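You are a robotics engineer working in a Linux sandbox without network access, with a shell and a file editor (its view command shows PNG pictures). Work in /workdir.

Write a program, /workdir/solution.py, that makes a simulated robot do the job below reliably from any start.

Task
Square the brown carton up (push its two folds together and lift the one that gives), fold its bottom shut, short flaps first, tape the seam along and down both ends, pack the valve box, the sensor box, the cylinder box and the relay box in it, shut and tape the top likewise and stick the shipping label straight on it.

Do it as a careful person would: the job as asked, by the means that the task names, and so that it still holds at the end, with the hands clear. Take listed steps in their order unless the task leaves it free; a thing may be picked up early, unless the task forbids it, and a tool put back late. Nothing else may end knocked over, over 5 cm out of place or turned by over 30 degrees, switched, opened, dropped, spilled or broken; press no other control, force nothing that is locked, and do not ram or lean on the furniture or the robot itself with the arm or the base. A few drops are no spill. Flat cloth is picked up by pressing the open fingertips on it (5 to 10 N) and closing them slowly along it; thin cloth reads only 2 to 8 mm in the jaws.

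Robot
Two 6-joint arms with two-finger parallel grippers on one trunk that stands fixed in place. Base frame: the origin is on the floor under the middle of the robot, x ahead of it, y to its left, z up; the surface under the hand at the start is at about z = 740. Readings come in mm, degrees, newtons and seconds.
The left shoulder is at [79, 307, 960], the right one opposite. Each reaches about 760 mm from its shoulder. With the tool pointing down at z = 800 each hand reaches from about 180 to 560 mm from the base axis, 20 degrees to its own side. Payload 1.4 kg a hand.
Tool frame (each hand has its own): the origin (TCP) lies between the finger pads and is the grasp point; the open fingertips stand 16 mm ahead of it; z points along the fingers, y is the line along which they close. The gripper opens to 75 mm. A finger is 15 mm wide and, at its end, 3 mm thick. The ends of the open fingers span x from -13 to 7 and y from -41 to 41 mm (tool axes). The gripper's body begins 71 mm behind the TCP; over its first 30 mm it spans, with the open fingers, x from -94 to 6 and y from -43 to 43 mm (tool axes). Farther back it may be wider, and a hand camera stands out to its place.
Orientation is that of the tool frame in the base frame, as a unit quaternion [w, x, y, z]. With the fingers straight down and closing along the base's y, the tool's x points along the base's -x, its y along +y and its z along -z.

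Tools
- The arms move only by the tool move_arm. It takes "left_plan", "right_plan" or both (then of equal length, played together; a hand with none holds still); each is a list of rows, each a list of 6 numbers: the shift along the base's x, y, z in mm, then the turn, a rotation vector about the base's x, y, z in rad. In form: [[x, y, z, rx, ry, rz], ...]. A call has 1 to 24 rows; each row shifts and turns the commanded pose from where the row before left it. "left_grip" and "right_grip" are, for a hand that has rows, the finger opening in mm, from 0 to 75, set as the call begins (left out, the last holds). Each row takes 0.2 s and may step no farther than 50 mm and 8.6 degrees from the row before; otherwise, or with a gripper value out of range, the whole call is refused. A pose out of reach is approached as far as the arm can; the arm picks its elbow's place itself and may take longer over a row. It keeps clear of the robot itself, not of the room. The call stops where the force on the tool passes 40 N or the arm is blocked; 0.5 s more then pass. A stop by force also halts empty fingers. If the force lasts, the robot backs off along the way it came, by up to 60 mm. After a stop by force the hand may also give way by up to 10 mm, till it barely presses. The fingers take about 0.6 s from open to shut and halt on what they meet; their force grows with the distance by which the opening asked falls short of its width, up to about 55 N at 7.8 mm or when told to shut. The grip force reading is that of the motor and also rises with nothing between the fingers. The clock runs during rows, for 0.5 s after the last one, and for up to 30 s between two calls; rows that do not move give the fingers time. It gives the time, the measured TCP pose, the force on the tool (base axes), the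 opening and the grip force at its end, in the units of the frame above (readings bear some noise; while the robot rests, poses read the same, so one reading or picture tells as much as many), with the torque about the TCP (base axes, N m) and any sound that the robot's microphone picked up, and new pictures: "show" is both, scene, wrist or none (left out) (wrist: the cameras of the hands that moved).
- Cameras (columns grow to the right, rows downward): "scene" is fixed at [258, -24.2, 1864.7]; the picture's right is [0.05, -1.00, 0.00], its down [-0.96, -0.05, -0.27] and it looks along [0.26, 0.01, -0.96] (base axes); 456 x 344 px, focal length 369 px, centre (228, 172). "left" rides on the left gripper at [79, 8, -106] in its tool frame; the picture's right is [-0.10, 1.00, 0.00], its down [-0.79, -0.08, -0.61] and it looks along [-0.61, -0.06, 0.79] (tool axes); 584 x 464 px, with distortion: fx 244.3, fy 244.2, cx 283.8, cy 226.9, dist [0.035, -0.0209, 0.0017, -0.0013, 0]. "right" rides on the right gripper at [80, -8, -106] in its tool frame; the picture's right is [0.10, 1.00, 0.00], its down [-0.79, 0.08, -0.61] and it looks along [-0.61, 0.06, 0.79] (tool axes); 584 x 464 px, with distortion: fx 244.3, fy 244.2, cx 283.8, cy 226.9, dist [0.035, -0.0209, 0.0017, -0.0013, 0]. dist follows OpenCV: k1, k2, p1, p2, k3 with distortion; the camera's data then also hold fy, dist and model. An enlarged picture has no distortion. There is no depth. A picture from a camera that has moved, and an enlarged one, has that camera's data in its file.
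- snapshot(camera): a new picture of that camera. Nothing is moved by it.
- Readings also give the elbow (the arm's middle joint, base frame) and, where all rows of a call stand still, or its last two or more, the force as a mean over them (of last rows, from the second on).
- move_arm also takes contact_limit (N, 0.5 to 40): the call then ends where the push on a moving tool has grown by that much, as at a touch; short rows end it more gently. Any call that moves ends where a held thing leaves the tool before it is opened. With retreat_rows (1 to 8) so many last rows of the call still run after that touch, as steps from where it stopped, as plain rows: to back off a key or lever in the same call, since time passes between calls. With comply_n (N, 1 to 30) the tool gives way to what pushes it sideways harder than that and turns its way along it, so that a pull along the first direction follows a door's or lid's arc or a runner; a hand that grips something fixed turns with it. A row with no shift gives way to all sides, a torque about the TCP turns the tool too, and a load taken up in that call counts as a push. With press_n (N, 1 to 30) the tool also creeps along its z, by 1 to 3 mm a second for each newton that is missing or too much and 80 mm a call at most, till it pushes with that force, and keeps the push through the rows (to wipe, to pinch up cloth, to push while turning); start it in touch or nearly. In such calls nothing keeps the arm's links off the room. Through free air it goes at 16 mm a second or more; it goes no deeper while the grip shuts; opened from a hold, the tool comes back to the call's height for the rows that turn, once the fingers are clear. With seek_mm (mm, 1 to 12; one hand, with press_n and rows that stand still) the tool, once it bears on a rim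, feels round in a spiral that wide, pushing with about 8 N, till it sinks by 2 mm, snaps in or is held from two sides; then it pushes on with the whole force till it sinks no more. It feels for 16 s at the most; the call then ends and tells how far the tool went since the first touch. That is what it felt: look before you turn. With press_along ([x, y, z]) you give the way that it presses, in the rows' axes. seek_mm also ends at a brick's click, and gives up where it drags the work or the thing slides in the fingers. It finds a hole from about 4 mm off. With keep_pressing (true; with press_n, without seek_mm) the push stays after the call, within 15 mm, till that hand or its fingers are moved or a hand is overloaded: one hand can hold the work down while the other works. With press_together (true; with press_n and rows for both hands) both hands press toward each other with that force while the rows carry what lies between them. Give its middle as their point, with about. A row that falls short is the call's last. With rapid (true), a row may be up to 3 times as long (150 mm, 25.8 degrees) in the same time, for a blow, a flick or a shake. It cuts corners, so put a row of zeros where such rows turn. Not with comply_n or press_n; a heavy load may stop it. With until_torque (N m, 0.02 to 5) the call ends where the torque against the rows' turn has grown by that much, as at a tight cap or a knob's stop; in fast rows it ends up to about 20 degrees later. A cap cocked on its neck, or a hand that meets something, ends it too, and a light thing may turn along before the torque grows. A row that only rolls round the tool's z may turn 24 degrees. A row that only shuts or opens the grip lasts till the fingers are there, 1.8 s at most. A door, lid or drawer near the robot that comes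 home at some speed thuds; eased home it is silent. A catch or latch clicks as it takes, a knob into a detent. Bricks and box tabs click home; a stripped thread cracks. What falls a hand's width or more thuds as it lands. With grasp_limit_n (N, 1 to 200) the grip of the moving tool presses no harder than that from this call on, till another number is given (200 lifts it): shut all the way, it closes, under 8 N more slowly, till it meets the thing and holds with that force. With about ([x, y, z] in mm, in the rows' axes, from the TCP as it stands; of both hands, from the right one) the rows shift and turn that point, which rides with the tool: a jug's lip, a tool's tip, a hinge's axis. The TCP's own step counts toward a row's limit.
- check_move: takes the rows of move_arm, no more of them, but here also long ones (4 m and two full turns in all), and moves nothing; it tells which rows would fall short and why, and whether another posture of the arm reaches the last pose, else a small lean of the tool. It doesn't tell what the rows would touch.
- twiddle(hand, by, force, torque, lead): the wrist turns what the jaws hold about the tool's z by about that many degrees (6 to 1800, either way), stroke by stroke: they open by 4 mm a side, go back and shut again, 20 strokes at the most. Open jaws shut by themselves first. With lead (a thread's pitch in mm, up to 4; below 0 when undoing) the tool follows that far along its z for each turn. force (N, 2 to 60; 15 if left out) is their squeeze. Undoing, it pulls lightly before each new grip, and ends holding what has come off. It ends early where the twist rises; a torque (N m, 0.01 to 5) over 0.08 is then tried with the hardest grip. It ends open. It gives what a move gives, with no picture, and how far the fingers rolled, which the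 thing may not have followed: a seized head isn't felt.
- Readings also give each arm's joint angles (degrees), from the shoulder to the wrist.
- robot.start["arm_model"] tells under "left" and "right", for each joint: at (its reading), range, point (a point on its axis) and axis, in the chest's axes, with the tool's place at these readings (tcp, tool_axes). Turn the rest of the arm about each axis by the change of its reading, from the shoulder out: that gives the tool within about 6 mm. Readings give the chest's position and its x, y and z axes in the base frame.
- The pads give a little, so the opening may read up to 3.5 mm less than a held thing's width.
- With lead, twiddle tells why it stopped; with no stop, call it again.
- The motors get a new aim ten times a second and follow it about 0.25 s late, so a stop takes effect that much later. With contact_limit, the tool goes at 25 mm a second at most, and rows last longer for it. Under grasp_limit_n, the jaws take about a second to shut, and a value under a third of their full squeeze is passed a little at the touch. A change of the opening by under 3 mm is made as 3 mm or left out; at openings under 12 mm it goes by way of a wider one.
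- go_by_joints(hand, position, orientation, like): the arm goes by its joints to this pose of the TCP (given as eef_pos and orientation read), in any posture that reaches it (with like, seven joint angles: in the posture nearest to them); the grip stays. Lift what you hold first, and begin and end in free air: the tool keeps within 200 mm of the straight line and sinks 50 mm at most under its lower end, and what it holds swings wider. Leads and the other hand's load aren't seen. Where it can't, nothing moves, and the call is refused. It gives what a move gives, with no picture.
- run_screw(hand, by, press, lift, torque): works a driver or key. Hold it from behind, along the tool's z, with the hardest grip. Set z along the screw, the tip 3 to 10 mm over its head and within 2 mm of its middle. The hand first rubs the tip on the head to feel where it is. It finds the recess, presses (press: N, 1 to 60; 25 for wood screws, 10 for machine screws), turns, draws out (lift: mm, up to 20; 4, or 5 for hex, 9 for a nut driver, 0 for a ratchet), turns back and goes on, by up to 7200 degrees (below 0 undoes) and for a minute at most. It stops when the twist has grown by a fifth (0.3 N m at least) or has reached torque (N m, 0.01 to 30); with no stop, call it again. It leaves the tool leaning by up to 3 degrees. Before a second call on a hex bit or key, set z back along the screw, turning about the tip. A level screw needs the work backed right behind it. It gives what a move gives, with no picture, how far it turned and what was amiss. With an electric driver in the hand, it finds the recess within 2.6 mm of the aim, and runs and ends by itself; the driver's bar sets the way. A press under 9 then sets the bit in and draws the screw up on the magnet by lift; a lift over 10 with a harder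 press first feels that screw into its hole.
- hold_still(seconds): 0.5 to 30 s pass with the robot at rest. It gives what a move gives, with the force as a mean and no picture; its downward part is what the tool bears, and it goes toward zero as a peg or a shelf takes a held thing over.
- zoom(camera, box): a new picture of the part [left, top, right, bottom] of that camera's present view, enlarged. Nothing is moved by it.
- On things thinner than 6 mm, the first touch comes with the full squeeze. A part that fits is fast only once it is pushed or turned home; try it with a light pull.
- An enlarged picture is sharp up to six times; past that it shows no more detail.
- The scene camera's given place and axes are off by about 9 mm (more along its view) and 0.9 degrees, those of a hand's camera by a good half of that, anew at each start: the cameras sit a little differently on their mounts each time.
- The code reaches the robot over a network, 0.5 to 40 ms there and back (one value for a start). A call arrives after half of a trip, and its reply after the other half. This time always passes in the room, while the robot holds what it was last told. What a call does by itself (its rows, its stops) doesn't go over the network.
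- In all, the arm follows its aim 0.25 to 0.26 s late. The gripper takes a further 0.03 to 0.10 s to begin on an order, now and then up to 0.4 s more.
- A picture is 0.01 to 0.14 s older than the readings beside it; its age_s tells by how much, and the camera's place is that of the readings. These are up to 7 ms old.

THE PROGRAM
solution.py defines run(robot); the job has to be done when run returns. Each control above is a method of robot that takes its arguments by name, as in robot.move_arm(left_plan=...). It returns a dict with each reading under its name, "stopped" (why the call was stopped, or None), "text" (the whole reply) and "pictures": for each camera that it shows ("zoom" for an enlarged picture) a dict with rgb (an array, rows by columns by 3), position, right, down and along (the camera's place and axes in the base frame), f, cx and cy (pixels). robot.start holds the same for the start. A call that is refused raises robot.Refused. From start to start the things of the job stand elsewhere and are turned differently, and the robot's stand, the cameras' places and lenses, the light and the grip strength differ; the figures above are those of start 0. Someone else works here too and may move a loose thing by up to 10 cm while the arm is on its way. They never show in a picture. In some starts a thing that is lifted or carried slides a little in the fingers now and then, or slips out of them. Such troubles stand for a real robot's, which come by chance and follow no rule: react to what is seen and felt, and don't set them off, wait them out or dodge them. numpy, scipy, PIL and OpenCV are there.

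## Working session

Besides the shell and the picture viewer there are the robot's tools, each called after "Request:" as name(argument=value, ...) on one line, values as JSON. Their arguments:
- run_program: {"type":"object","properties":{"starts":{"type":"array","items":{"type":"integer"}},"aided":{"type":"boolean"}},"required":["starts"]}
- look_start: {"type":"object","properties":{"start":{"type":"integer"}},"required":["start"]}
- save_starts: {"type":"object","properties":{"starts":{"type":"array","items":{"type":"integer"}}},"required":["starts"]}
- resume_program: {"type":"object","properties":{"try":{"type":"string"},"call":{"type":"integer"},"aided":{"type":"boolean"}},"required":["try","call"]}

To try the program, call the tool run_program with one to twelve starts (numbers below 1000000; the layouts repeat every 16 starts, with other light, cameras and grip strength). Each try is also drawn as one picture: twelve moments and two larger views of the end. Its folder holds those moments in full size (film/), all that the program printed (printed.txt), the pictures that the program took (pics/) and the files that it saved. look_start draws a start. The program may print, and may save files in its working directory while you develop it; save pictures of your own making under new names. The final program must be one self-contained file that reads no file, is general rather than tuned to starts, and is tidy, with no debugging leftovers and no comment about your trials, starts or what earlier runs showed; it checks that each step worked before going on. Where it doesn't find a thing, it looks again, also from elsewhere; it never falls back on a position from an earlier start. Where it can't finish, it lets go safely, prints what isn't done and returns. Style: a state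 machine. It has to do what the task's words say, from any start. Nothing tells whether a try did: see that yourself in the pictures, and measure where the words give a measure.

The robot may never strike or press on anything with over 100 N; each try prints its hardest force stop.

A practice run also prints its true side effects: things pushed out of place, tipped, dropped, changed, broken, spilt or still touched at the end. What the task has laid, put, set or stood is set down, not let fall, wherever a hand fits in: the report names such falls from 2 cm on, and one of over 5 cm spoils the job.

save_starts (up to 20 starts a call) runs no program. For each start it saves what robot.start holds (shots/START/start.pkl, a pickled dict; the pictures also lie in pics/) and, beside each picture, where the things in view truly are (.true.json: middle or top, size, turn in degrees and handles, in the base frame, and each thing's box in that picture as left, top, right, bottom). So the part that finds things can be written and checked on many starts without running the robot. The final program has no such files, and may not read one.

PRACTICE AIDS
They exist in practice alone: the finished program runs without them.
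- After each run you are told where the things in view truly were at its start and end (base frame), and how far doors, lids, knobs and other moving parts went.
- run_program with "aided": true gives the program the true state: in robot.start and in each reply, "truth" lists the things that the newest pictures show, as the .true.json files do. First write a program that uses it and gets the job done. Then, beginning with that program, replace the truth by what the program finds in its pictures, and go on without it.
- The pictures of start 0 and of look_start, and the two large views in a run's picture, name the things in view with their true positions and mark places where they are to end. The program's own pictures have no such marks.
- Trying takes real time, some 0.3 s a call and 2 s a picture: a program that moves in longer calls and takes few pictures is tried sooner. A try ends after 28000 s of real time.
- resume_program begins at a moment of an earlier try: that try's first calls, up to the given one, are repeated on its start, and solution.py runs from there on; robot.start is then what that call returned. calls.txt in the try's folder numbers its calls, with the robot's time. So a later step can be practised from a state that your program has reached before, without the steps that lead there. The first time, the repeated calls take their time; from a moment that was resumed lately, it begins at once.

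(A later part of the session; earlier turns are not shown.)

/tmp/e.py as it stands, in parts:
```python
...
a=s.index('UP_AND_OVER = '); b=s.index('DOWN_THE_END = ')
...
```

```bash
cd /workdir && cat src/g_job.py
```

```text
from f_eyes import *
# ---------------------------------------------------------------- the job

PARKED = {"left": frame(vec(270, 400, 975), -UP, x=vec(-0.6, 0.8, 0)), "right": frame(vec(130, -600, 975), -UP, x=-AHEAD)}
LOOKOUTS = [(hand, frame(vec(400, y, 1000), toward(-UP, AHEAD, 25), x=-AHEAD)) for hand, y in (("right", -620), ("left", 200), ("right", -220))]
BOTH_REACH = ("hand-over", pose(vec(385, 0, TABLE)), vec(70, 65, 100))
LOOSE = ("carton", *BOXES)
STEPS = ["carton squared", "bottom shut", "bottom taped", "boxes packed", "top shut", "top taped", "tape gun put back", "label stuck on"]


def spots_around(x, y, yaw, xs, ys, yaws, height=0.0, per_degree=2.0):
    """Poses on a grid over the table, each led by its cost, the nearest to the one wished for first."""
    grid = sorted((np.hypot(a - x, b - y) + per_degree * abs(wrap(c - yaw, 360)), a, b, c) for a in xs for b in ys for c in yaws)
    return ((cost / 10, pose(vec(a, b, TABLE + height), rz(rad(c)))) for cost, a, b, c in grid)


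def spots_near(T):
    """Poses that still count as that place, each led by its cost."""
    return [(abs(turn) / 2 + norm(shift) / 3, shifted(turned(T, rad(turn) * UP, T[:3, 3]), shift))
            for turn in (0, 7, -7, 14, -14, 19) for shift in (ZERO, vec(-14, 10, 0), vec(-24, 16, 0))]


def first_spot(spots, good, purpose):
    """The good spot of least cost; to ease off from the room (mm) that is wished for costs as well."""
    graded = sorted(((cost + 2 * ease, T, ease) for cost, T in spots for ease in (0, 4, 8)), key=lambda spot: spot[0])
    spot = next((T for _, T, ease in graded if good(T, ease)), None)
    require(spot is not None, f"no room to {purpose}")
    return spot


class Skills:
    """What the states of the job share: getting to things, looking at them, taking them and setting them down."""

    def __init__(self, arms, world, eyes):
        self.arms, self.world, self.eyes = arms, world, eyes
        self.mover = Mover(arms, world)
        self.carton, self.gun, self.label = world.carton, world.gun, world.label
        self.taken_from, self.taken_with, self.chosen = {}, {}, None

    def go(self, goals, grip=None):
        """Takes these hands to their goals, and an idle one out of the way."""
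        idle = {h: T for h, T in PARKED.items() if not self.world.held(h) and not self.arms.goal[h].force.any()}
        self.mover.travel({**idle, **goals}, grip)

    def park(self):
        self.go({})

    def find(self, *things):
        """Looks for the things with the hands out of the way, then with the hands' cameras from elsewhere."""
        self.park()
        missing = self.eyes.look(things, everywhere=True)
        for hand, T in LOOKOUTS:
            if missing and self.mover.can(looking(hand, T), 10):
                self.go({hand: T}, {hand: 75})
                missing = self.eyes.look(missing, [hand], everywhere=True)
        require(not missing, "cannot find the " + " and the ".join(thing.name for thing in missing))

    def approach(self, build, thing, *more, held=()):
        """Brings the hands to the start of a stroke on a thing, looks at it from there and gives the stroke's ways."""
        for _ in range(3):
            stroke = build(thing, *more)
            self.chosen = self.mover.choose(stroke)
            starts = {h: way[0].pose for h, way in stroke.ways(self.chosen).items()}
            self.go(starts, {h: stroke.grip[h] for h in starts if h in stroke.grip})
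            require(thing not in self.eyes.look([thing, *held], starts), f"the {thing.name} is not where it was")
            stroke = build(thing, *more)
            ways = stroke.ways(self.chosen)
            moved = max(span(starts[h], ways[h][0].pose, 25, 12) for h in ways)
            if moved < 1 and self.mover.slack(stroke, self.chosen, self.mover.room(stroke)) > -6:
                if moved > 0.25:
                    self.arms.move(piece(ways, 0, 1))
                return ways
        raise Trouble(f"cannot get ready to {stroke.what}")

    def best_taking(self, thing, offers, need=5.0):
        """The widest spare opening with which the thing can be taken; None if it cannot."""
        return next((spare for spare in (32, 22, 14) if self.mover.can(taking(thing, offers, spare), need)), None)

    def handy(self, thing, offers):
        """Whether the thing can be taken there easily, with the jaws square to it."""
        return self.mover.can(taking(thing, offers)._replace(options=[(*offer, 0, 0) for offer in offers]), 16)

    def take(self, thing, offers):
        ways = self.approach(taking, thing, offers, self.best_taking(thing, offers) or 14)
        hand, grip = self.chosen[:2]
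        self.arms.move(piece(ways, 1, 3), mm=18)
        require(-11 < self.arms.grip(hand, 0, thing.squeeze) - thing.width < 13, f"the grip missed the {thing.name}")
        self.taken_from[thing], self.taken_with[thing] = thing.place, inv(grip)
        if not thing.borrowed:
            thing.home, thing.borrowed = thing.place, True
        self.hold(hand, thing, inv(grip))
        self.arms.move(piece(ways, 3), mm=18)
        require(-11 < self.arms.opening(hand) - thing.width < 6, f"the {thing.name} does not sit in the jaws")

    def hold(self, hand, thing, grasp):
        thing.hand, thing.grasp = hand, grasp
        self.arms.weight[hand] = (thing.weight, apply(grasp, thing.balance))

    def check_hold(self, thing):
        require(span(thing.grasp, self.taken_with[thing], 16, thing.swivel + 3) < 1, f"the {thing.name} has slid in the fingers")

    def let_go(self, thing, spare):
        hand, thing.hand = thing.hand, None
        thing.T, thing.perch = self.arms.now(hand) @ thing.grasp, 0.0
        self.arms.weight[hand] = (0.0, ZERO)
        self.arms.play({hand: [self.arms.aim(hand)] * 2}, {hand: min(self.arms.opening(hand) + spare, 75)})

    def set_down(self, thing, spots):
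        hand = thing.hand
        stroke = setting_down(thing, hand, inv(thing.grasp), spots)
        spot, = self.mover.choose(stroke)
        above, down, off = stroke.ways([spot])[hand]
        self.go({hand: above.pose})
        newtons, at = self.arms.weight[hand]
        self.arms.move({hand: [down, Push(down.pose, -(newtons + 1) * UP, at)]}, mm=14)
        self.arms.move({hand: Push(self.arms.now(hand), -newtons * UP, at)})
        self.let_go(thing, 20)
        thing.T = spot
        thing.borrowed = not thing.at_home
        self.arms.move({hand: off}, mm=22)

    def free_spots(self, thing, spots, zone=(), margin=18.0):
        """Those of the spots that lie on the table, clear of the other things and of the zone."""
        room = Room(self.world.blocks() + list(zone), ignore=(thing.name, "table"))
        shape = np.vstack([moved_balls(pose(lift * UP), thing.balls()) for lift in (0, 45)])
        for cost, T in spots:
            if T[0, 3] > self.world.near + 35 and T[1, 3] < self.world.left - 30 and room.gap(moved_balls(T, shape)) > margin:
                yield cost, T

    def round_trips(self, thing, offers, spots):
        """Those of the (cost, hand, grip) that can both take the thing and set it down at one of the spots."""
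        return [(cost, hand, grip) for cost, hand, grip in offers if self.mover.can(taking(thing, [(0, hand, grip)], 14), -4)
                and self.mover.can(setting_down(thing, hand, grip, spots), 8)]

    def relocate(self, thing, spots, hands=tuple(SIDE)):
        spots = list(itertools.islice(spots, 70))
        self.take(thing, self.round_trips(thing, [(cost, hand, grip) for hand in hands for cost, grip in grips(thing)], spots))
        self.set_down(thing, spots)

    def put_back(self, thing):
        """Sets a held thing down where it came from; failing that, on the nearest free spot that the hand reaches."""
        def reaches(spots, need):
            return self.mover.can(setting_down(thing, thing.hand, inv(thing.grasp), spots), need)
        place = self.taken_from[thing]
        spots = [(0, place), *self.free_spots(thing, spots_near(place), margin=2)]
        if not reaches(spots, -4):
            table = spots_around(*place[:2, 3], deg(heading(place[:3, 0])), range(300, 640, 30), range(-700, 340, 30), range(0, 360, 30), thing.height, 0.5)
            spots = list(itertools.islice((spot for spot in self.free_spots(thing, table) if reaches([spot], 8)), 5))
        self.set_down(thing, spots)

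    def back_off(self):
        """After a mishap: takes all force off the hands, lets go of what they pinch and draws them back."""
        arms = self.arms
        for hand in SIDE:
            arms.ease(hand)
        arms.play({hand: [arms.aim(hand)] for hand in SIDE})
        for hand in SIDE:
            thing, here = self.world.held(hand), arms.aim(hand)
            if thing and arms.opening(hand) < thing.width / 2:
                self.let_go(thing, 30)
                thing.dropped = True
            elif not thing and arms.pinching(hand):
                arms.grip(hand, min(arms.opening(hand) + 35, 75))
            for rise, back in ((60, 30), (30, 30), (30, 0), (0, 30)):
                T = shifted(here, rise * UP - back * here[:3, 2])
                if here[2, 3] < 970 and ik(hand, T)[1] > 0:
                    with contextlib.suppress(Trouble):
                        arms.move({hand: T}, mm=20)
                        break
            arms.line_up(hand)

    def empty_hands(self):
        """Sets what the hands hold down where it came from."""
        for thing in filter(None, map(self.world.held, SIDE)):
            if thing is not self.label:
                self.eyes.look([thing], [thing.hand])
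                self.put_back(thing)


class Job(Skills):
    """The state machine: each state is a method that does one step, checks it and returns the next state."""

    def __init__(self, arms, world, eyes):
        super().__init__(arms, world, eyes)
        self.state, self.end, self.step = self.survey, BOTTOM, None
        self.visits, self.mishaps = Counter(), Counter()
        self.done, self.packed, self.folded, self.creased = set(), [], set(), set()
        self.flat_spot = self.open_spot = self.standing_spot = self.taping_spot = self.packing_spot = None
        self.spot = None  # where the squared carton ought to stand by now

    def run(self):
        shaken = False
        while self.state:
            step = self.step = (self.state.__name__, self.end, len(self.packed))
            self.visits[step] += 1
            try:
                if shaken:
                    self.recover()
                    shaken = False
                if self.visits[step] > 10 or self.mishaps[step] > 4:
                    break
                self.state = self.state()
            except (Trouble, self.arms.robot.Refused) as trouble:
                print(f"{step[0]}: {trouble}")
                self.mishaps[step] += 1
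                shaken = True
                if self.mishaps[step] > 6:
                    break
        self.finish()

    def finish(self):
        """Leaves the hands empty and clear, and tells what is not done."""
        for tidy_up in (self.back_off, self.empty_hands, self.park) if self.state else ():
            with contextlib.suppress(Trouble, self.arms.robot.Refused):
                tidy_up()
        missing = [step for step in STEPS if step not in self.done]
        print("not done: " + ", ".join(missing) if missing else "all done")

    def recover(self):
        """Frees the hands, finds everything afresh and puts the work place in order."""
        self.back_off()
        if self.flat_spot is not None:
            self.eyes.look([self.carton], SIDE, everywhere=True)
        self.park()
        self.empty_hands()
        self.park()
        for hand in SIDE:
            self.arms.line_up(hand)
        if self.flat_spot is not None:
            self.eyes.look([self.gun, *self.unpacked()], everywhere=True)
            self.find(self.carton)
        if self.spot is not None:
            self.clear_zone()
            if self.astray() * self.mishaps[self.step] > 1 and self.mover.can(carrying(self.carton, self.spot, 0), -4):
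                self.carry(self.spot, 0)

    def unpacked(self):
        return [box for box in self.world.boxes if box not in self.packed]

    def astray(self):
        """How far the carton stands from its spot; up to 1 does no harm as a rule."""
        return span(self.carton.T, self.on_spot(self.spot, self.carton.quarters).T, 18, 5)

    # ---- getting ready

    def survey(self):
        self.find(self.carton, self.world.feeder, *self.world.boxes)
        require(self.eyes.find_table(), "cannot find the back of the table")
        self.find(self.gun)
        places = range(400, 500, 10), range(-270, -60, 20)
        self.standing_spot = first_spot(spots_around(430, -130, 118, *places, (106, 112, 118)), self.good_for_standing, "fold the flaps")
        self.taping_spot = first_spot(spots_around(455, -150, 128, *places, (125, 128, 131)), self.good_for_taping, "tape the carton")
        self.packing_spot = first_spot(spots_around(440, -230, 112, *places, (104, 112, 120)), self.good_for_packing, "pack the carton")
        folds = range(330, 540, 15), range(-270, 40, 20), range(76, 125, 8)
        self.open_spot = first_spot(spots_around(450, min(self.world.left - 330, -70), 92, *folds), self.good_for_opening, "stand the carton up")
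        self.flat_spot = first_spot(spots_around(*self.open_spot[:2, 3], 92, *folds), self.good_for_squaring, "square the carton")
        return self.slide

    def on_spot(self, spot, quarters):
        carton = self.carton.opened(90)
        return carton.at(carton.resting(spot[:3, 3], heading(spot[:3, 0]), quarters))

    def clear_of_fixtures(self, carton, margin):
        return Room(self.world.blocks(), ignore=("table", *LOOSE)).gap(moved_balls(carton.T, carton.balls())) > margin

    def fits(self, carton, ease):
        return carton.p[0] > self.world.near + 80 and self.clear_of_fixtures(carton, 10 - ease)

    def can_fold(self, carton, pair, need):
        carton = carton.at(carton.T)
        carton.set_flaps(SHORT, carton.upper, 94 * (pair == LONG))
        halfway = carton.at(carton.T)
        halfway.set_flaps(["left"], carton.upper, SPRUNG[SHORT])
        turns = [(carton, SIDE)] if pair == LONG else [(carton, ["left"]), (halfway, ["right"])]
        return all(self.mover.can(folding(c, pair, hands), need, LOOSE) for c, hands in turns)

    def can_tape(self, carton, need, ignore=()):
        grasp = inv(taping_grips(self.gun)[0][2])
        strokes = taping(carton, grasp, UP_AND_OVER + OVER_THE_EDGE + DOWN_THE_END + CUT + AWAY + OFF), steadying(carton, grasp)
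        return all(self.mover.can(stroke, need, ignore) for stroke in strokes)

    def good_for_taping(self, spot, ease):
        cartons = [self.on_spot(spot @ pose(R=rz(rad(turn))), quarters) for turn in (-3, 4) for quarters in (0, 2)]
        return (all(self.fits(c, ease) and self.can_tape(c, 7 - ease, LOOSE) and self.can_fold(c, LONG, 6 - ease) for c in cartons)
< truncated lines 285-433 >
...hinge * toward(UP, out, degrees)), (other, first, sag[other])
            arms.move({h: placed(pose(trim), folding(c, pair, [hand], [(degrees, newtons)]).ways(self.chosen)[h]) for h, c, trim in hands}, mm=10)
        newtons, got, lever = 3.5, 0, FLAP
        for _ in range(20):
            aim = min(got + LEAD, final)
            push(aim, newtons * np.interp(aim, *YIELDING), np.interp(lever, (40, 53), (20, 0)))
            carton.T = shifted(first.T, max(-arms.lag(other) @ out, 0) * out)
            got, lever = self.on_flap(pair, hand)
            newtons = np.clip(newtons + 0.1 * (aim - got), 2, 12.5)
            slipped = lever > FLAP + 8 or max(norm(arms.lag(h)) for h in SIDE) > 40
            jammed = newtons > 10 and got < 29 and self.visits[self.step] < 3
            if got > final - 9 or slipped or jammed:
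                break
        if jammed and (pair, hand) == (LONG, "left"):
            self.state = self.press_short_flaps
        if got < final - 22 or slipped:
            arms.move({h: arms.now(h) for h in SIDE})
            arms.move({h: shifted(arms.aim(h), (carton.lid()[2, 3] + FLAP + 12 - arms.tip(h)[2]) * UP) for h in (SIDE if pair == LONG else [hand])}, mm=14)
            carton.set_flaps([carton.wall_at(pair, hand)], self.end, min(got / 2, SPRUNG[pair]))
            raise Trouble("a flap did not fold")
        push(final, min(newtons * np.interp(final, *YIELDING) + 1.5, HARDEST_FINISH[pair]))
        arms.move(folding(carton, pair, [hand], OFF_THE_FLAP).ways(self.chosen), mm=14)
        carton.set_flaps([carton.wall_at(pair, hand)], self.end, SPRUNG[pair])

    def fold_short_flaps(self):
        for hand in SIDE:
            if hand not in self.folded:
                self.approach(folding, self.carton, SHORT, [hand])
                self.fold(SHORT, hand, 112)
                self.folded.add(hand)
        return self.crease

    def crease(self):
        """A short flap springs back too far for the long ones to pass, unless it is once pinched flat against its wall.

        The last pinch also draws the carton to where it is taped.
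        """
        arms, carton = self.arms, self.carton
        wall = "right" if "left" in self.creased else "left"
        for box in self.packed:
            distance = -32 * SIDE[wall]
            if in_the_sweep(box, wall) > -3 and self.visits[self.step] < 6 and self.mover.can(nudging(carton, box, distance), -4):
                self.nudge(box, distance)
                return self.crease
        aim_off = pose(R=rz(rad(3.5 if self.packed else -5)))  # a full carton lags; an empty one is kicked round by the flap that is let go
        goal = self.on_spot(self.taping_spot @ aim_off, carton.quarters) if wall == "right" else None
        way = self.approach(creasing, carton, wall, goal)["right"]
        arms.move({"right": way[1:4]}, mm=12)
        pinched = arms.grip("right", 0)
        flat = 4.5 < pinched < 12
        if flat and goal:
            self.spot, carton.T = self.taping_spot, self.on_spot(self.taping_spot, carton.quarters).T
            arms.move({"right": way[4]}, mm=10, degrees=3)
        elif flat:
            arms.wait(2)
        arms.grip("right", 60)
        arms.move({"right": way[5:] if flat else way[2::-1]}, mm=22)
        if pinched < 4.5 and self.mishaps[self.step] % 2:
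            self.folded.discard(wall)
            self.state = self.fold_short_flaps
        if pinched > 12 and self.packed:  # a box must be in its way after all
            box = max(self.packed, key=lambda box: in_the_sweep(box, wall))
            box.stowed = shifted(box.stowed, SIDE[wall] * max(3 - in_the_sweep(box, wall), 0) * ALONG)
        require(flat, f"the {wall} flap was not pinched flat")
        carton.set_flaps([wall], self.end, 94)
        self.creased.add(wall)
        return self.crease if wall == "left" else self.fold_long_flaps

    def nudge(self, box, distance):
        ways = self.approach(nudging, self.carton, box, distance)
        self.arms.move(piece(ways, 1, 4), mm=20)
        before = self.arms.tip("right")
        self.arms.move(piece(ways, 4, 7), mm=8)
        box.stowed = shifted(box.stowed, ((self.arms.tip("right") - before) @ self.carton.T[:3, 0]) * ALONG)
        self.arms.move(piece(ways, 7), mm=25)
        self.look_inside(box)

    def press_short_flaps(self):
        """A creased flap that has been lifted since jams the long ones, but only needs pushing down again."""
        for wall in SHORT:
            way = self.approach(creasing, self.carton, wall)["right"]
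            self.arms.move({"right": way[1:4] + way[2::-1]}, mm=14)
        return self.fold_long_flaps

    def fold_long_flaps(self):
        self.approach(folding, self.carton, LONG, SIDE)
        self.fold(LONG, "left", 94)
        self.arms.move(folding(self.carton, LONG, SIDE, TO_THE_FLAP[:1]).ways(self.chosen), mm=20)
        self.fold(LONG, "right", 94)
        self.find(self.carton)
        self.done.add("top shut" if self.end == TOP else "bottom shut")
        return self.fetch_gun

    # ---- taping

    def fetch_gun(self):
        gun = self.gun
        require(self.can_tape(self.carton, 0), "the carton stands badly for taping")
        offers = self.round_trips(gun, taping_grips(gun), spots_near(gun.place))
        if self.best_taking(gun, offers):
            self.take(gun, offers)
            return self.tape
        spots = spots_around(450, -560, 30, range(390, 570, 20), range(min(int(gun.p[1]), -560), -440, 20), (10, 20, 30, 40), gun.p[2] - TABLE)
        free = self.free_spots(gun, spots, self.zone(), 45)
        self.relocate(gun, (spot for spot in free if self.handy(gun.at(spot[1]), taping_grips(gun))), ["right"])
        return self.fetch_gun

    def roll(self, moments, mm=12, trim=ZERO):
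        """Drives the gun through these moments; tells whether its roller got there."""
        self.arms.move({"right": placed(pose(trim), taping(self.carton, self.gun.grasp, moments).ways()["right"])}, mm=mm, degrees=4)
        return norm(self.arms.lag("right") - trim) < 28

    def steer(self, moments):
        """Rolls along the seam, aiming off by what the soft arm falls short."""
        trim = ZERO
        for moment in moments:
            require(self.roll([moment], 10, trim), "the roller left the seam")
            trim = np.clip(0.3 * trim + 0.7 * self.arms.lag("right"), -12, 12) * (1, 1, 0)

    def hold_flaps_shut(self):
        """Gives the way by which the left hand then comes off them."""
        arms, carton = self.arms, self.carton
        above, halfway, shut = self.approach(holding_shut, carton)["left"]
        sprung = carton.flap("front", self.end) < 72
        if sprung:
            arms.move({"left": halfway}, mm=12)
        arms.move({"left": [shut] if sprung else [shut.pose, shut]}, mm=10, grip={"left": 30})
        arms.wait()
        if abs(arms.lag("left")[2]) > 15 or arms.opening("left") > 34:
            self.state = self.fold_long_flaps
            raise Trouble("the flaps do not shut")
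        carton.set_flaps(LONG, self.end, 90)
        return [shut.pose, shifted(above.pose, 60 * carton.T[:3, 0])]

    def tape(self):
        arms, carton, gun = self.arms, self.carton, self.gun
        if not gun.hand:
            return self.fetch_gun
        off_the_flaps = self.hold_flaps_shut()
        self.mover.travel({"right": taping(carton, gun.grasp, UP_AND_OVER).ways()["right"][0].pose})
        require(not self.eyes.look([carton, gun], SIDE), "lost sight of the tape gun or the carton")
        self.check_hold(gun)
        self.roll(UP_AND_OVER[:1])
        require(self.roll(UP_AND_OVER[1:], 9) and "rip" in arms.heard, "no tape came off the roll")
        self.steer(TO_THE_MIDDLE)
        carton.taped |= {self.end}
        arms.move({"left": off_the_flaps}, mm=25)
        self.mover.travel({"left": PARKED["left"]})
        self.roll(LEAN_FORWARD)
        self.eyes.look([carton], ["right"])
        steady = self.approach(steadying, carton, gun.grasp)["left"]
        arms.move({"left": steady[1:]}, mm=15)
        self.steer(ON_TO_THE_END)
        self.roll(OVER_THE_EDGE, 7)
        for farther in (6, 12, 18, 24):
            if arms.lag("right")[2] < -4:  # the roller still sits on the edge
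                self.roll(OVER_THE_EDGE[-1:], 7, farther * (carton.T[:3, 0] - UP / 4))
        went_down = self.roll(DOWN_THE_END, 7)
        self.roll(CUT + AWAY, 12)
        arms.move({"left": steady[1::-1]}, mm=20)
        self.mover.travel({"left": PARKED["left"]})
        self.roll(OFF, 25)
        require(went_down, "the tape did not go down the second end")
        return self.check_tape

    def check_tape(self):
        """Tapes anew unless tape shows along the seam and down both ends; if that stays in doubt and the flaps hold, it goes on at last."""
        carton = self.carton
        if self.gun.hand:
            self.put_back(self.gun)
        self.find(carton)
        if min(carton.flap(wall, self.end) for wall in LONG) < 80:
            return self.fetch_gun
        on_seam = self.eyes.tape_on_seam()
        strokes = {hand: stroke for hand in SIDE if self.mover.can(stroke := viewing_end(carton, hand))}
        self.go({hand: stroke.ways(self.mover.choose(stroke))[hand][0].pose for hand, stroke in strokes.items()}, dict.fromkeys(SIDE, 75))
        require(not self.eyes.look([carton], strokes), "the carton is not where it was")
        if on_seam and all(map(self.eyes.tape_on_end, strokes)):
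            self.done.add("top taped" if self.end == TOP else "bottom taped")
        elif self.visits[self.step] < 3:
            return self.fetch_gun
        return self.return_gun if self.end == TOP else self.turn_over

    def return_gun(self):
        self.find(self.gun)
        if not self.gun.at_home:
            self.relocate(self.gun, spots_near(self.gun.home), ["right"])
            return self.return_gun
        self.done.add("tape gun put back")
        return self.peel_label

    # ---- packing

    def carry(self, spot, roll):
        carton = self.carton
        ways = self.approach(carrying, carton, spot, roll)
        self.arms.move(piece(ways, 1, 3), mm=12)
        apart = (self.arms.tip("left") - self.arms.tip("right")) @ carton.T[:3, 0]
        require(abs(apart - 2 * END) < 22, "the hands missed the carton's ends")
        self.arms.move(piece(ways, 3), mm=16, degrees=7.6)
        self.spot, carton.T = spot, self.on_spot(spot, carton.quarters + roll).T
        require(not self.eyes.look([carton], SIDE), "the carton did not come along")

    def turn_over(self):
        if self.carton.quarters == 0:
            self.end, self.folded, self.creased = TOP, set(), set()
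            return self.pack
        self.carry(self.packing_spot if self.carton.quarters == 3 else self.standing_spot, 1)
        return self.turn_over

    def pack(self):
        box = next((box for box in self.world.boxes if box not in self.packed), None)
        if not box:
            self.done.add("boxes packed")
            return self.fold_short_flaps
        offers = packing_grips(box)
        if not self.best_taking(box, offers):
            self.hand_over(box, offers)
            return self.pack
        self.take(box, offers)
        ways = self.approach(packing, self.carton, box, held=[box])
        self.check_hold(box)
        self.arms.move(piece(ways, 1, 3), mm=22)
        self.arms.move(piece(ways, 3, -3), mm=10)
        for across in (7, -7):
            if self.arms.lag("right")[2] < -12:  # a finger has landed on another box
                aside = shifted(ways["right"][-4].pose, across * self.carton.T[:3, 1])
                self.arms.move({"right": [shifted(self.arms.aim("right"), 42 * UP), shifted(aside, 42 * UP), aside]}, mm=12)
        require(abs(self.arms.lag("right")[2]) < 15, f"the {box.name} does not go down")
        self.let_go(box, 10)
        box.T, box.stowed = None, inv(self.carton.lid()) @ pose(box.p, rz(box.yaw))
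        box.stowed[2, 3] = BERTHS[box.name].floor + box.height
        self.packed.append(box)
        self.arms.move(piece(ways, -3), mm=22)
        if not self.look_inside(box) and not self.eyes.look([box], everywhere=True) and norm(box.p - self.carton.p) > 110:
            self.packed.remove(box)
        else:
            box.T = None
        return self.pack

    def hand_over(self, box, offers):
        """Sets a box where the right hand can take it as offered; if other boxes fill that room, one of them goes instead."""
        spots = list(itertools.islice((spot for spot in self.box_spots(box) if self.handy(box.at(spot[1]), offers)), 70))
        in_the_way = [other for other in self.boxes_in([BOTH_REACH]) if other is not box]
        if in_the_way and len(spots) < 1 + 8 * self.mishaps[self.step]:
            box = min(in_the_way, key=lambda other: norm(other.p - BOTH_REACH[1][:3, 3]))
            spots = self.box_spots(box, [BOTH_REACH, *self.zone()])
        self.relocate(box, spots)

    def look_inside(self, box):
        """Sees where a packed box lies, with the right hand over it; tells whether it shows."""
        self.arms.grip("right", 75)
        require(not self.eyes.look([self.carton], ["right"]), "the carton is not where it was")
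        return self.eyes.find_packed(box)

    # ---- labelling

    def peel_label(self):
        label, feeder = self.label, self.world.feeder
        if label.hand:
            return self.stick_label
        ways = self.approach(peeling, feeder, self.carton)
        self.arms.move(piece(ways, 1, 2), mm=10)
        self.arms.grip("left", 0)
        tool = self.arms.now("left")
        droop = rad(self.chosen[0] + 8) * cross(UP, level(tool[:3, 2]))
        label.T, feeder.loaded = turned(feeder.T @ feeder.offered(), droop, self.arms.tip("left")), False
        self.hold("left", label, inv(tool) @ label.T)
        self.arms.move(piece(ways, 2, 4), mm=8)
        return self.stick_label

    def stick_label(self):
        label, arms = self.label, self.arms
        if self.eyes.look([label]):
            self.let_go(label, 30)
            label.T, self.world.feeder.loaded, self.state = None, True, self.peel_label
            raise Trouble("the label did not come along")
        ways = self.approach(labelling, self.carton, label, held=[label])
        arms.move(piece(ways, 1, 5), mm=10)
        self.let_go(label, 12)
        label.T, self.state = self.carton.lid() @ LABEL_PLACE, self.check_label
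        arms.move(piece(ways, 5), mm=10)
        self.park()
        arms.move({"right": dabbing(self.carton, self.chosen)}, mm=16)
        return self.check_label

    def check_label(self):
        self.find(self.carton)
        require(not self.eyes.look([self.label]), "the label is not on the carton")
        require(abs(wrap(self.label.yaw - self.carton.yaw, np.pi)) < rad(8), "the label is askew")
        self.done.add("label stuck on")
        return None


def run(robot):
    arms, world = Arms(robot), World()
    Job(arms, world, Eyes(robot, arms, world)).run()
```

```bash
cd /workdir && sed -n 283,436p src/g_job.py
```

```text
        cartons = [self.on_spot(spot @ pose(R=rz(rad(turn))), quarters) for turn in (-3, 4) for quarters in (0, 2)]
        return (all(self.fits(c, ease) and self.can_tape(c, 7 - ease, LOOSE) and self.can_fold(c, LONG, 6 - ease) for c in cartons)
                and self.mover.can(creasing(self.on_spot(self.standing_spot, 2), "right", cartons[1]), 10 - ease, LOOSE)
                and self.mover.can(carrying(cartons[-1], self.standing_spot, 1), 0, LOOSE))

    def good_for_folding(self, carton, ease):
        return (self.fits(carton, ease) and self.can_fold(carton, SHORT, 8 - ease)
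                and all(self.mover.can(creasing(carton, wall), 10 - ease, LOOSE) for wall in SHORT))

    def good_for_standing(self, spot, ease):
        return self.clear_of_fixtures(self.on_spot(spot, 1.8), 18 - 2 * ease) and self.good_for_folding(self.on_spot(spot, 2), ease)

    def good_for_packing(self, spot, ease):
        return (self.good_for_folding(self.on_spot(spot, 0), ease)
                and self.mover.can(carrying(self.on_spot(self.standing_spot, 3), spot, 1), 10 - ease, LOOSE))

    def flat_at(self, fold):
        return self.carton.at(fold @ inv(self.carton.fold()) @ self.carton.T)

    def lies_on_table(self, carton):
        return min(apply(carton.T, vec(s, 0, 0))[0] for s in (-200, 200)) > self.world.near + 25

    def good_for_opening(self, fold, ease):
        flat = self.flat_at(fold)
        stroke, square = squaring(flat, fold), flat.opened(90)
        return (self.lies_on_table(flat) and all(self.clear_of_fixtures(flat.opened(degrees), 4 - ease) for degrees in (100, OVERBENT))
                and all(self.clear_of_fixtures(square.at(T), 16 - 2 * ease) for T in square.flight(self.standing_spot))
                and self.mover.can(stroke._replace(make=lambda *option: piece(stroke.make(*option), AT_GOAL)), 10 - ease, LOOSE)
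                and self.mover.can(standing(square, self.standing_spot), 2, LOOSE))

    def good_for_squaring(self, fold, ease):
        flat = self.flat_at(fold)
        on_the_way = [self.carton.at(blend(self.carton.T, flat.T, t)) for t in (0.35, 0.7, 1)]
        return (self.lies_on_table(flat) and all(self.clear_of_fixtures(c, -4 - ease) for c in on_the_way)
                and self.mover.can(squaring(flat, self.open_spot), 10 - ease, LOOSE))

    def zone(self):
        """The blocks over the table that the carton and the hands beside it still need."""
        spots = [self.packing_spot] + [self.standing_spot, self.taping_spot] * (self.end == BOTTOM)
        blocks = [("work", spot @ pose(vec(30, 15, 0)), vec(170, 110, 100)) for spot in spots]
        if "carton squared" not in self.done:
            blocks += self.mover.low_parts(squaring(self.flat_at(self.flat_spot), self.open_spot), LOOSE)
            folds = [blend(self.carton.fold(), self.flat_spot, t) for t in (0.3, 0.65, 1)] + [self.open_spot]
            blocks += [block for fold in folds for block in self.flat_at(fold).blocks()] + self.flat_at(self.open_spot).opened(OVERBENT + 10).blocks()
        return blocks

    def box_spots(self, box, zone=()):
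        """Free spots for a box, the roomy ones first."""
        for margin in (18, 8):
            spots = spots_around(370, 20, 0, range(250, 680, 22), range(-100, 340, 22), range(0, 360, 30), box.half[2], 0)
            yield from self.free_spots(box, spots, zone, margin)

    def boxes_in(self, zone):
        return [box for box in self.unpacked() if Room(zone).gap(moved_balls(box.T, box.balls())) < 3]

    def clear_zone(self):
        """Moves the boxes that lie in the way or on another thing."""
        zone = self.zone()
        for _ in BOXES:
            in_the_way = [box for box in self.unpacked() if box.perch] or sorted(self.boxes_in(zone), key=lambda box: -box.half[0])
            if in_the_way:
                box = in_the_way[sum(self.mishaps.values()) % len(in_the_way)]
                self.relocate(box, self.box_spots(box, zone))

    def slide(self):
        """Gets the flat carton to where both hands reach its folds; the longer that takes, the less exact it need be."""
        near = span(self.carton.fold(), self.flat_spot, 25, 7) < self.visits[self.step]
        if near and self.lies_on_table(self.carton) and self.mover.can(squaring(self.carton, self.open_spot), ignore=LOOSE):
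            self.flat_spot = self.carton.fold()
            self.clear_zone()
            return self.square
        self.clear_zone()
        goal = self.flat_at(self.flat_spot).T
        self.arms.move(piece(self.approach(sliding, self.carton, goal), 1), mm=14, degrees=3)
        self.carton.T = goal
        self.find(self.carton)
        return self.slide

    # ---- squaring up

    def square(self):
        arms, carton = self.arms, self.carton
        if carton.squareness > max(86 - self.visits[self.step], 79):
            self.done.add("carton squared")
            return self.stand
        if carton.squareness < 4 and not self.mover.can(squaring(carton, self.open_spot), -4):
            return self.slide
        ways = self.feel_for_folds(self.approach(squaring, carton, self.open_spot))
        carton.pushed = True
        arms.move(piece(ways, 2, AT_GOAL), mm=10, degrees=4)
        if norm(arms.tip("left") - arms.tip("right")) > 330:
            arms.move({h: way[2::-1] for h, way in ways.items()}, mm=15)
            raise Trouble("the carton did not give")
        carton.become(self.flat_at(self.open_spot).opened(90))
        arms.move(piece(ways, AT_GOAL, LETTING_BACK), mm=14, degrees=5)
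        arms.wait(14.5)  # the folds set slowly
        arms.move(piece(ways, LETTING_BACK), mm=14, degrees=5)
        self.find(carton)
        return self.square

    def feel_for_folds(self, ways):
        """Sets both hands on the table and pushes the carton against the left one; gives the ways, set right by what was felt."""
        arms, along = self.arms, self.carton.T[:3, 0]
        flat = self.carton.squareness < 4
        down = {"left": ways["left"][1], "right": placed(pose(-4 * flat * UP), ways["right"])[1]}
        arms.move({h: [goal, goal._replace(force=-4 * UP * (flat or h == "left"))] for h, goal in down.items()}, mm=10)
        shift = {"left": BESIDE * along - arms.lag("left")}
        shift["right"] = (shift["left"] @ along) * along + flat * (2 - arms.lag("right")[2]) * UP
        ways = {h: placed(pose(shift[h]), way[:AT_GOAL]) + placed(pose(shift[h] * UP), way[AT_GOAL:]) for h, way in ways.items()}
        arms.move({"right": placed(pose(-BESIDE * along), ways["right"])[1]})
        arms.move(piece(ways, 2, 3), mm=7)
        require(not flat or 360 < (arms.tip("left") - arms.tip("right")) @ along < 398, "the fingers missed the folds")
        return ways

    def stand(self):
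        carton = self.carton
        if carton.quarters == 2:
            self.spot = self.standing_spot
            return self.fold_short_flaps
        require(carton.quarters == 1, "the carton has fallen over")
        ways = self.approach(standing, carton, self.standing_spot)
        self.arms.move(piece(ways, 1, 2), mm=16)
        require(1.5 < self.arms.grip("left", 0) < 6, "the pinch missed the flap")
        self.arms.move(piece(ways, 2, -1), mm=20, degrees=5)
        if norm(self.arms.lag("left")) > 30:
            self.arms.move({"left": ways["left"][-3:0:-1]}, mm=20, degrees=5)
            raise Trouble("the carton caught on something")
        self.arms.grip("left", 34)
        self.arms.move(piece(ways, -1), mm=18)
        carton.T = self.on_spot(self.standing_spot, 2).T
        self.find(carton)
        return self.stand

    # ---- shutting an end

    def on_flap(self, pair, hand):
        """The angle of this hand's fingertips about its flap's hinge, and their distance from it."""
        hinge, out = hinge_of(pair, hand)
        p = apply(inv(self.carton.lid()), self.arms.tip(hand)) - hinge
        lever = np.hypot(p @ out, p[2])
        return max(deg(np.arctan2(-p @ out, p[2]) + 5 / lever), 0), lever

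    def fold(self, pair, hand, final):
        """Flaps differ, the arms are soft and the carton slides, so each push starts from where they have got to."""
        arms, carton, other = self.arms, self.carton, OTHER[hand]
        arms.move(folding(carton, pair, [hand], TO_THE_FLAP[1:]).ways(self.chosen), mm=10)
        first, sag = carton.at(carton.T), {h: arms.lag(h) * UP for h in SIDE}
        out = first.lid()[:3, :3] @ hinge_of(pair, other)[1]

        def push(degrees, newtons, off_hinge=0.0):
            hands = (hand, carton, sag[hand] + off_hinge * toward(UP, out, degrees)), (other, first, sag[other])
            arms.move({h: placed(pose(trim), folding(c, pair, [hand], [(degrees, newtons)]).ways(self.chosen)[h]) for h, c, trim in hands}, mm=10)
        newtons, got, lever = 3.5, 0, FLAP
        for _ in range(20):
```

```bash
cd /workdir && cat > /tmp/m.py <<'E'
import sys
from PIL import Image, ImageDraw
run=sys.argv[1]; cols=int(sys.argv[2]); names=sys.argv[3:]
ims=[]
for n in names:
    im=Image.open(f'runs/{run}/pics/{n}.png').convert('RGB')
    im=im.resize((480,int(480*im.height/im.width)))
    ImageDraw.Draw(im).text((4,4),n,fill=(255,255,0))
    ims.append(im)
H=max(i.height for i in ims); rows=(len(ims)+cols-1)//cols
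o=Image.new('RGB',(480*cols,H*rows))
for k,im in enumerate(ims): o.paste(im,(480*(k%cols),H*(k//cols)))
o.save('v/a.png')
E
cp /tmp/m.py pm.py; ./py pm.py 098_start58 3 003_scene 007_zoom 008_left 022_zoom 023_right 028_scene
```

```text
(no output)
```

View /workdir/v/a.png

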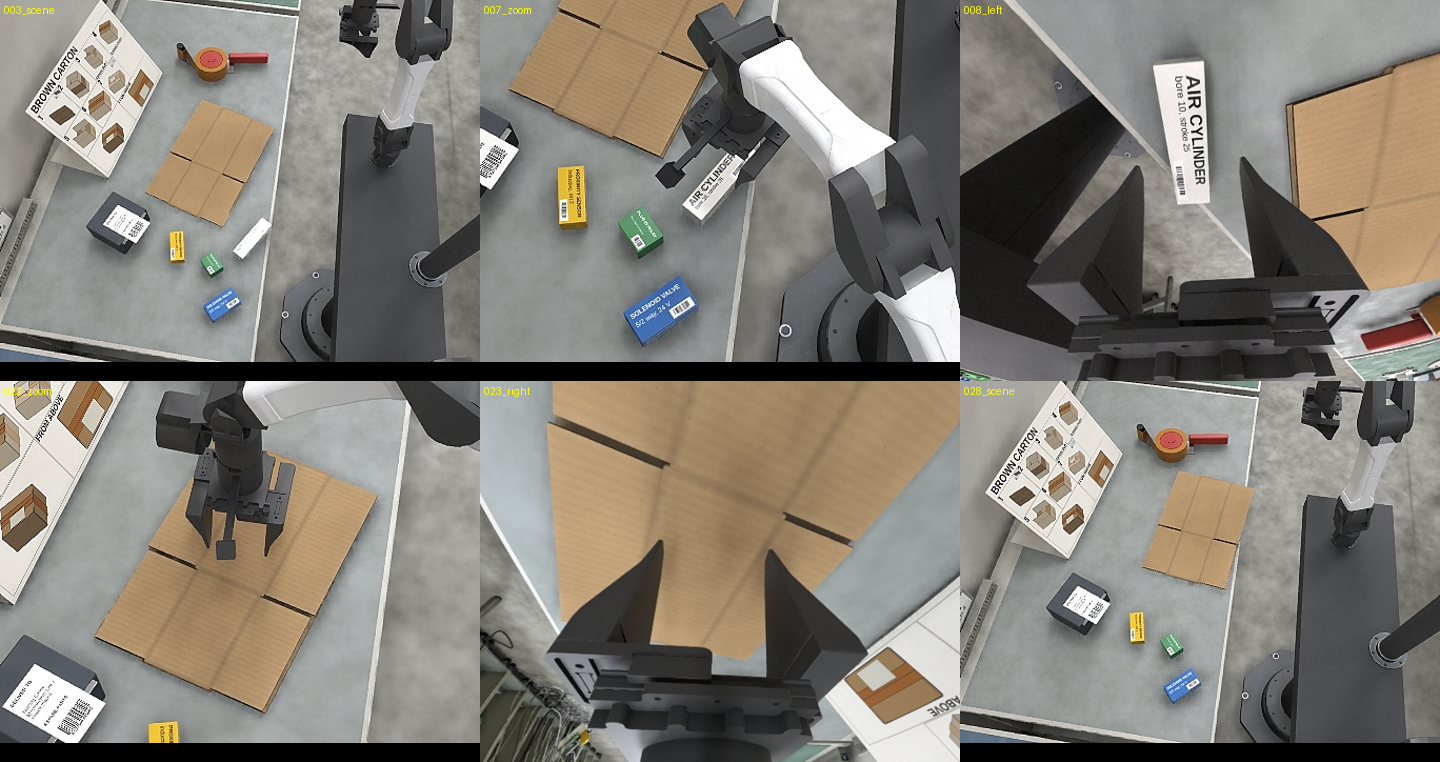

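```bash
cd /workdir && cat stub.py && cat harness.py | head -150; cat lg; cat ctx
```

```text
import sys; sys.path.insert(0,'/workdir')
from harness import play
def run(robot): play(robot,mishaps=4)
"""dev harness: logging, recording, resuming"""
import sys,os,pickle,time,glob,traceback,io; sys.path[:0]=['/workdir/src','/workdir']
import g_job as J
from g_job import *
from truth import *
import facts
_log=None
def log(*a,**k):
    global _log
    _log=_log or open('log.txt','a',buffering=1); print(*a,file=_log)
STD=('taken','time','left_','right_','chest','left joints allow','right joints allow','stops so far')
class Spy:
    def __init__(s,robot):
        s.r=robot; s.start=robot.start; s.Refused=robot.Refused; s.n=0; s.truth={}; s.ever={}; s.job=None; s.npic=0; s.rec=open('rec.pkl','wb'); s.take(robot.start)
    def take(s,r):
        if r.get('truth'): s.truth={t['name']:t for t in r['truth']}; s.ever.update(s.truth); s.since={**getattr(s,'since',{}),**s.truth}
    def __getattr__(s,name):
        if name.startswith('__') or name=='since': raise AttributeError(name)
        f=getattr(s.r,name)
        def g(**k):
            r=f(**k); s.n+=1
            if name not in ('zoom','snapshot'): s.since={}
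            s.take(r)
            ex=[l for l in r['text'].split('\n') if not l.startswith(STD) and 'times; it has' not in l and l.strip()]
            if ex: log(f'   [{s.n}] !{name}:',' | '.join(ex))
            for c,p in (r.get('pictures') or {}).items():
                s.npic+=1; s.dump('pic',dict(call=name,args=k,key=c,pic={**p,'rgb':cv2.imencode('.png',p['rgb'])[1].tobytes()}))
            return r
        return g
    def dump(s,kind,d): pickle.dump((kind,s.n,d),s.rec); s.rec.flush()
class LogArms(Arms):
    def play(s,paths,*a,**k):
        try: Arms.play(s,paths,*a,**k)
        finally:
            f=sys._getframe(1)
            while f.f_code.co_name in('move','drive','travel','go','roll','steer'): f=f.f_back
            w=s.robot.job.world; c=true_carton(s.robot.truth,w.carton) if s.robot.truth else None; t=say(c); same=t==getattr(s,'_t','?'); s._t=t
            x=''
            if w.gun.hand and c and 'red tape gun' in s.robot.truth and 'right' in paths:
                g=w.gun.at(s.now('right')@w.gun.grasp); L=inv(c.lid()); x=f' roller goal{apply(inv(w.carton.lid())@s.aim("right")@w.gun.grasp,ROLLER).round()} true{apply(L@true_thing(s.robot.truth,g).T,ROLLER).round()}'
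            if f.f_code.co_name=='push':
                v=f.f_back.f_locals; x=' N%.1f got%.0f lever%.0f'%(v['newtons'],*s.robot.job.on_flap(v['pair'],v['hand']))
            log(f'   [{s.robot.n}] {f.f_code.co_name} t{s.reply["time"]:.0f}',*[f"{h[0].upper()} lag{s.lag(h).round()} F{s.exerted(h,s.goal[h].at).round()} g{s.opening(h)}" for h in paths],x,'' if same else '| '+t)
class P(pickle.Pickler):
    def persistent_id(s,o): return 'robot' if isinstance(o,Spy) else None
    def reducer_override(s,o):
        if isinstance(o,View): return (object.__new__,(View,),{**{k:v for k,v in vars(o).items() if k not in('rgb','maps','light','blank')},'light':Shape(o.light.shape)})
        return NotImplemented
class Shape:
    def __init__(s,shape): s.shape=shape
def freeze(o): b=io.BytesIO(); P(b).dump((o,dict(BASE))); return b.getvalue()
def thaw(b,robot):
    u=pickle.Unpickler(io.BytesIO(b)); u.persistent_load=lambda i:robot; o,base=u.load(); BASE.update(base); upgrade(o); return o
def records(f):
    with open(f,'rb') as h:
        while True:
            try: yield pickle.load(h)
            except Exception: return
def watch(E):
    look=E.look
    def logged(s,things,hands=(),*a,**k):
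        R=s.robot; things=list(things); t0=time.process_time(); R.dump('look',dict(job=freeze(R.job),things=[t.name for t in things],hands=list(hands),a=a,k=k,state=R.job.state.__name__))
        out=look(s,things,hands,*a,**k); R.dump('seen',dict(truth=R.since,reply={k:v for k,v in s.arms.reply.items() if k!='pictures'}))
        log(f'   [{R.n}] look',''.join(h[0] for h in hands),f'cpu{time.process_time()-t0:.1f}',*[f'{t.name} {say(t)}'+(' MISSING' if t in out else '')+(f' err {wrong(t,true_thing(R.since,t))}' if R.since and t.T is not None else '')+' %d/%d;'%s.tally.get(t.name,(0,0)) for t in things])
        return out
    E.look=logged
    fit,search=E.fit,E.search
    def fit2(s,*a,**k):
        out=fit(s,*a,**k)
        if out and not k: log('      refuted',*[t.name+' %d/%d'%s.tally[t.name] for t in out])
        return out
    def search2(s,t,*a):
        out=search(s,t,*a); log(f'      search {t.name} {s.score:.2f} {say(t) if out else None}'); return out
    E.fit,E.search=fit2,search2
    fp=E.find_packed
    def fp2(s,b):
        out=fp(s,b); t=s.robot.truth.get(b.name); log(f'      packed {b.name} {out} {b.stowed[:3,3].round()}',t and f"true {apply(inv(s.world.carton.lid()),t['centre']).round()} y{wrap(t['yaw']-deg(s.world.carton.yaw),180):.0f} tilt{t['tilt']}"); return out
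    E.find_packed=fp2
    sh=E.bare
    def sh2(s,c,p):
        out=sh(s,c,p); log(f'      tape {c}',','.join(f'{x:.0f}' for x in (100*s.score).filled(-1))); return out
    E.bare=sh2
    rc=E.reconsider
    def rc2(s,t,*a):
        was=say(t); g=s.agreement[t]; rc(s,t,*a); log(f'      reconsider {t.name} {g:.2f}', 'same' if say(t)==was else f'{was} -> {say(t)}',getattr(t,'half',''))
    E.reconsider=rc2
def upgrade(j):
    for t in j.world.things+[j.world.board]: t.perch=getattr(t,'perch',0.)
    if not hasattr(j,'taken_with'):
        j.taken_with={t:t.grasp for t in j.world.things}; j.carton.taped=frozenset([-1] if 'bottom taped' in j.done else [])
        for t in j.world.things: t.dropped=t.borrowed=False; t.home=None
        j.gun.home=j.gun_home; j.packed=list(j.world.boxes) if 'boxes packed' in j.done else j.packed
        for b in j.packed: b.T=None
class Stop(Exception): pass
def frozen(run,call,kind='state',robot=None):
    d=[d for k,n,d in records(glob.glob(f'/workdir/runs/{run}/rec.pkl')[0]) if k==kind and n<=call][-1]; return thaw(d['job'],robot)
def stepwise(job,say,rows=2):
    """from now on plays a few rows at a time and logs say()"""
    A=job.arms
    def play(s,paths,*a,**k):
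        n=max(map(len,paths.values()))
        if k.get('rapid'): return Arms.play(s,paths,*a,**k)
        for i in range(0,n,rows): Arms.play(s,{h:p[i:i+rows] or p[-1:] for h,p in paths.items()},*a,**k); log(f'   [{s.robot.n}]',say())
    LogArms.play=play
def play(robot,resume=None,until=None,mishaps=99,then=None,first=None):
    """resume=(try, call); until=(state name, end)"""
    R=Spy(robot); E=J.Eyes; watch(E); t0=time.time()
    def said(*a): log('!!',*a); print(*a)
    J.print=said
    def wrap_state(name,f):
        def g(s):
            R.dump('state',dict(job=freeze(s),state=name)); log(f'== [{R.n}] {name} t{s.arms.reply["time"]:.0f} wall{time.time()-t0:.0f} pics{R.npic}')
            if until in((name,s.end),name) or sum(s.mishaps.values())-m0>=mishaps: raise Stop
            return f(s)
        g.__name__=name; return g
    import inspect,re
    for name in set(re.findall(r'self\.(\w+)(?![\w(.\[])',''.join(l for l in inspect.getsourcelines(Job)[0] if ' return ' in l),re.M))|{'survey','turn_over'}:
        if callable(getattr(Job,name,None)): setattr(Job,name,wrap_state(name,getattr(Job,name)))
    if resume:
        d=[d for kind,n,d in records(glob.glob(f'/workdir/runs/{resume[0]}*/rec.pkl')[0]) if kind=='state' and n==resume[1]][0]
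        job=thaw(d['job'],R); R.n=resume[1]; upgrade(job)
    else:
        arms,world=LogArms(R),World(); job=Job(arms,world,E(R,arms,world))
    R.job=job; m0=sum(job.mishaps.values())
    try:
        if first: first(job)
        job.run()
    except Stop:
        if then: then(job)
    except Exception: log(traceback.format_exc()); print('CRASH')
    log(f'== [{R.n}] end t{job.arms.reply["time"]:.0f} wall{time.time()-t0:.0f} pics{R.npic}')
def trace(job,state,rows=2):
    """stepwise log of the fingertips in the true carton's frame for the slow moves"""
    A=job.arms; w=job.world
    def tell():
        R=A.robot; R.snapshot(camera='scene'); c=true_carton(R.truth,w.carton)
        if not c: return '?'
        L=inv(c.lid()); B=inv(w.carton.lid()); r=B[:3,:3]
        return ' '.join(f'{h[0].upper()} at{apply(L,A.tip(h)).round()} lag{(r@A.lag(h)).round()} F{(r@A.exerted(h)).round()}' for h in SIDE)+f' C{apply(B,c.lid()[:3,3]).round()} '+say(c).split(') ')[1]
    stepwise(job,tell,rows)
def ends(job,name):
    """enlarged pictures of the carton's ends from the hands' cameras, and from above"""
    A=job.arms; R=A.robot; c=job.carton; ims=[]
    for h in SIDE:
        v=job.eyes.hand_view(h); job.eyes.place([v]); p,d=v.project(apply(c.lid(),vec(SIDE[h]*END,0,-50))); r=100*v.f[0]/d
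        try: ims.append(R.zoom(camera=h,box=[int(x) for x in np.clip([p[0]-1.25*r,p[1]-r,p[0]+1.25*r,p[1]+r],0,[584,464]*2)])['pictures']['zoom']['rgb'])
        except Exception as e: log('zoom',h,p,e)
    p,d=job.eyes.overview.project(c.p); ims.append(R.zoom(camera='scene',box=[int(x) for x in (p[0]-80,p[1]-60,p[0]+80,p[1]+60)])['pictures']['zoom']['rgb'])
    cv2.imwrite(name+'.png',np.hstack([cv2.resize(i,(400,310),interpolation=cv2.INTER_AREA) for i in ims])[...,::-1])
def at(run,state,nth=0):
#!/bin/bash
# lg run [from-call to-call]: compact log
awk -v a=${2:-0} -v b=${3:-99999} '{ if (match($0,/\[[0-9]+\] /)) n=substr($0,RSTART+1,RLENGTH-3)+0; if (n>=a && n<=b) print }' /workdir/runs/$1/log.txt | sed 's/  */ /g; s/\[ /[/g; s/\. / /g; s/\.\]/]/g; s/ \]/]/g; s/-0\([] ]\)/0\1/g'
#!/bin/bash
# ctx run [before after nth]: the log round a mishap
n=$(./lg $1 | grep -n '^!!\|Traceback' | sed -n "${4:-1}p" | cut -d: -f1); ./lg $1 | sed -n "$((n-${2:-10}>0?n-${2:-10}:1)),$((n+${3:-2}))p" | cut -c1-${W:-190}
```

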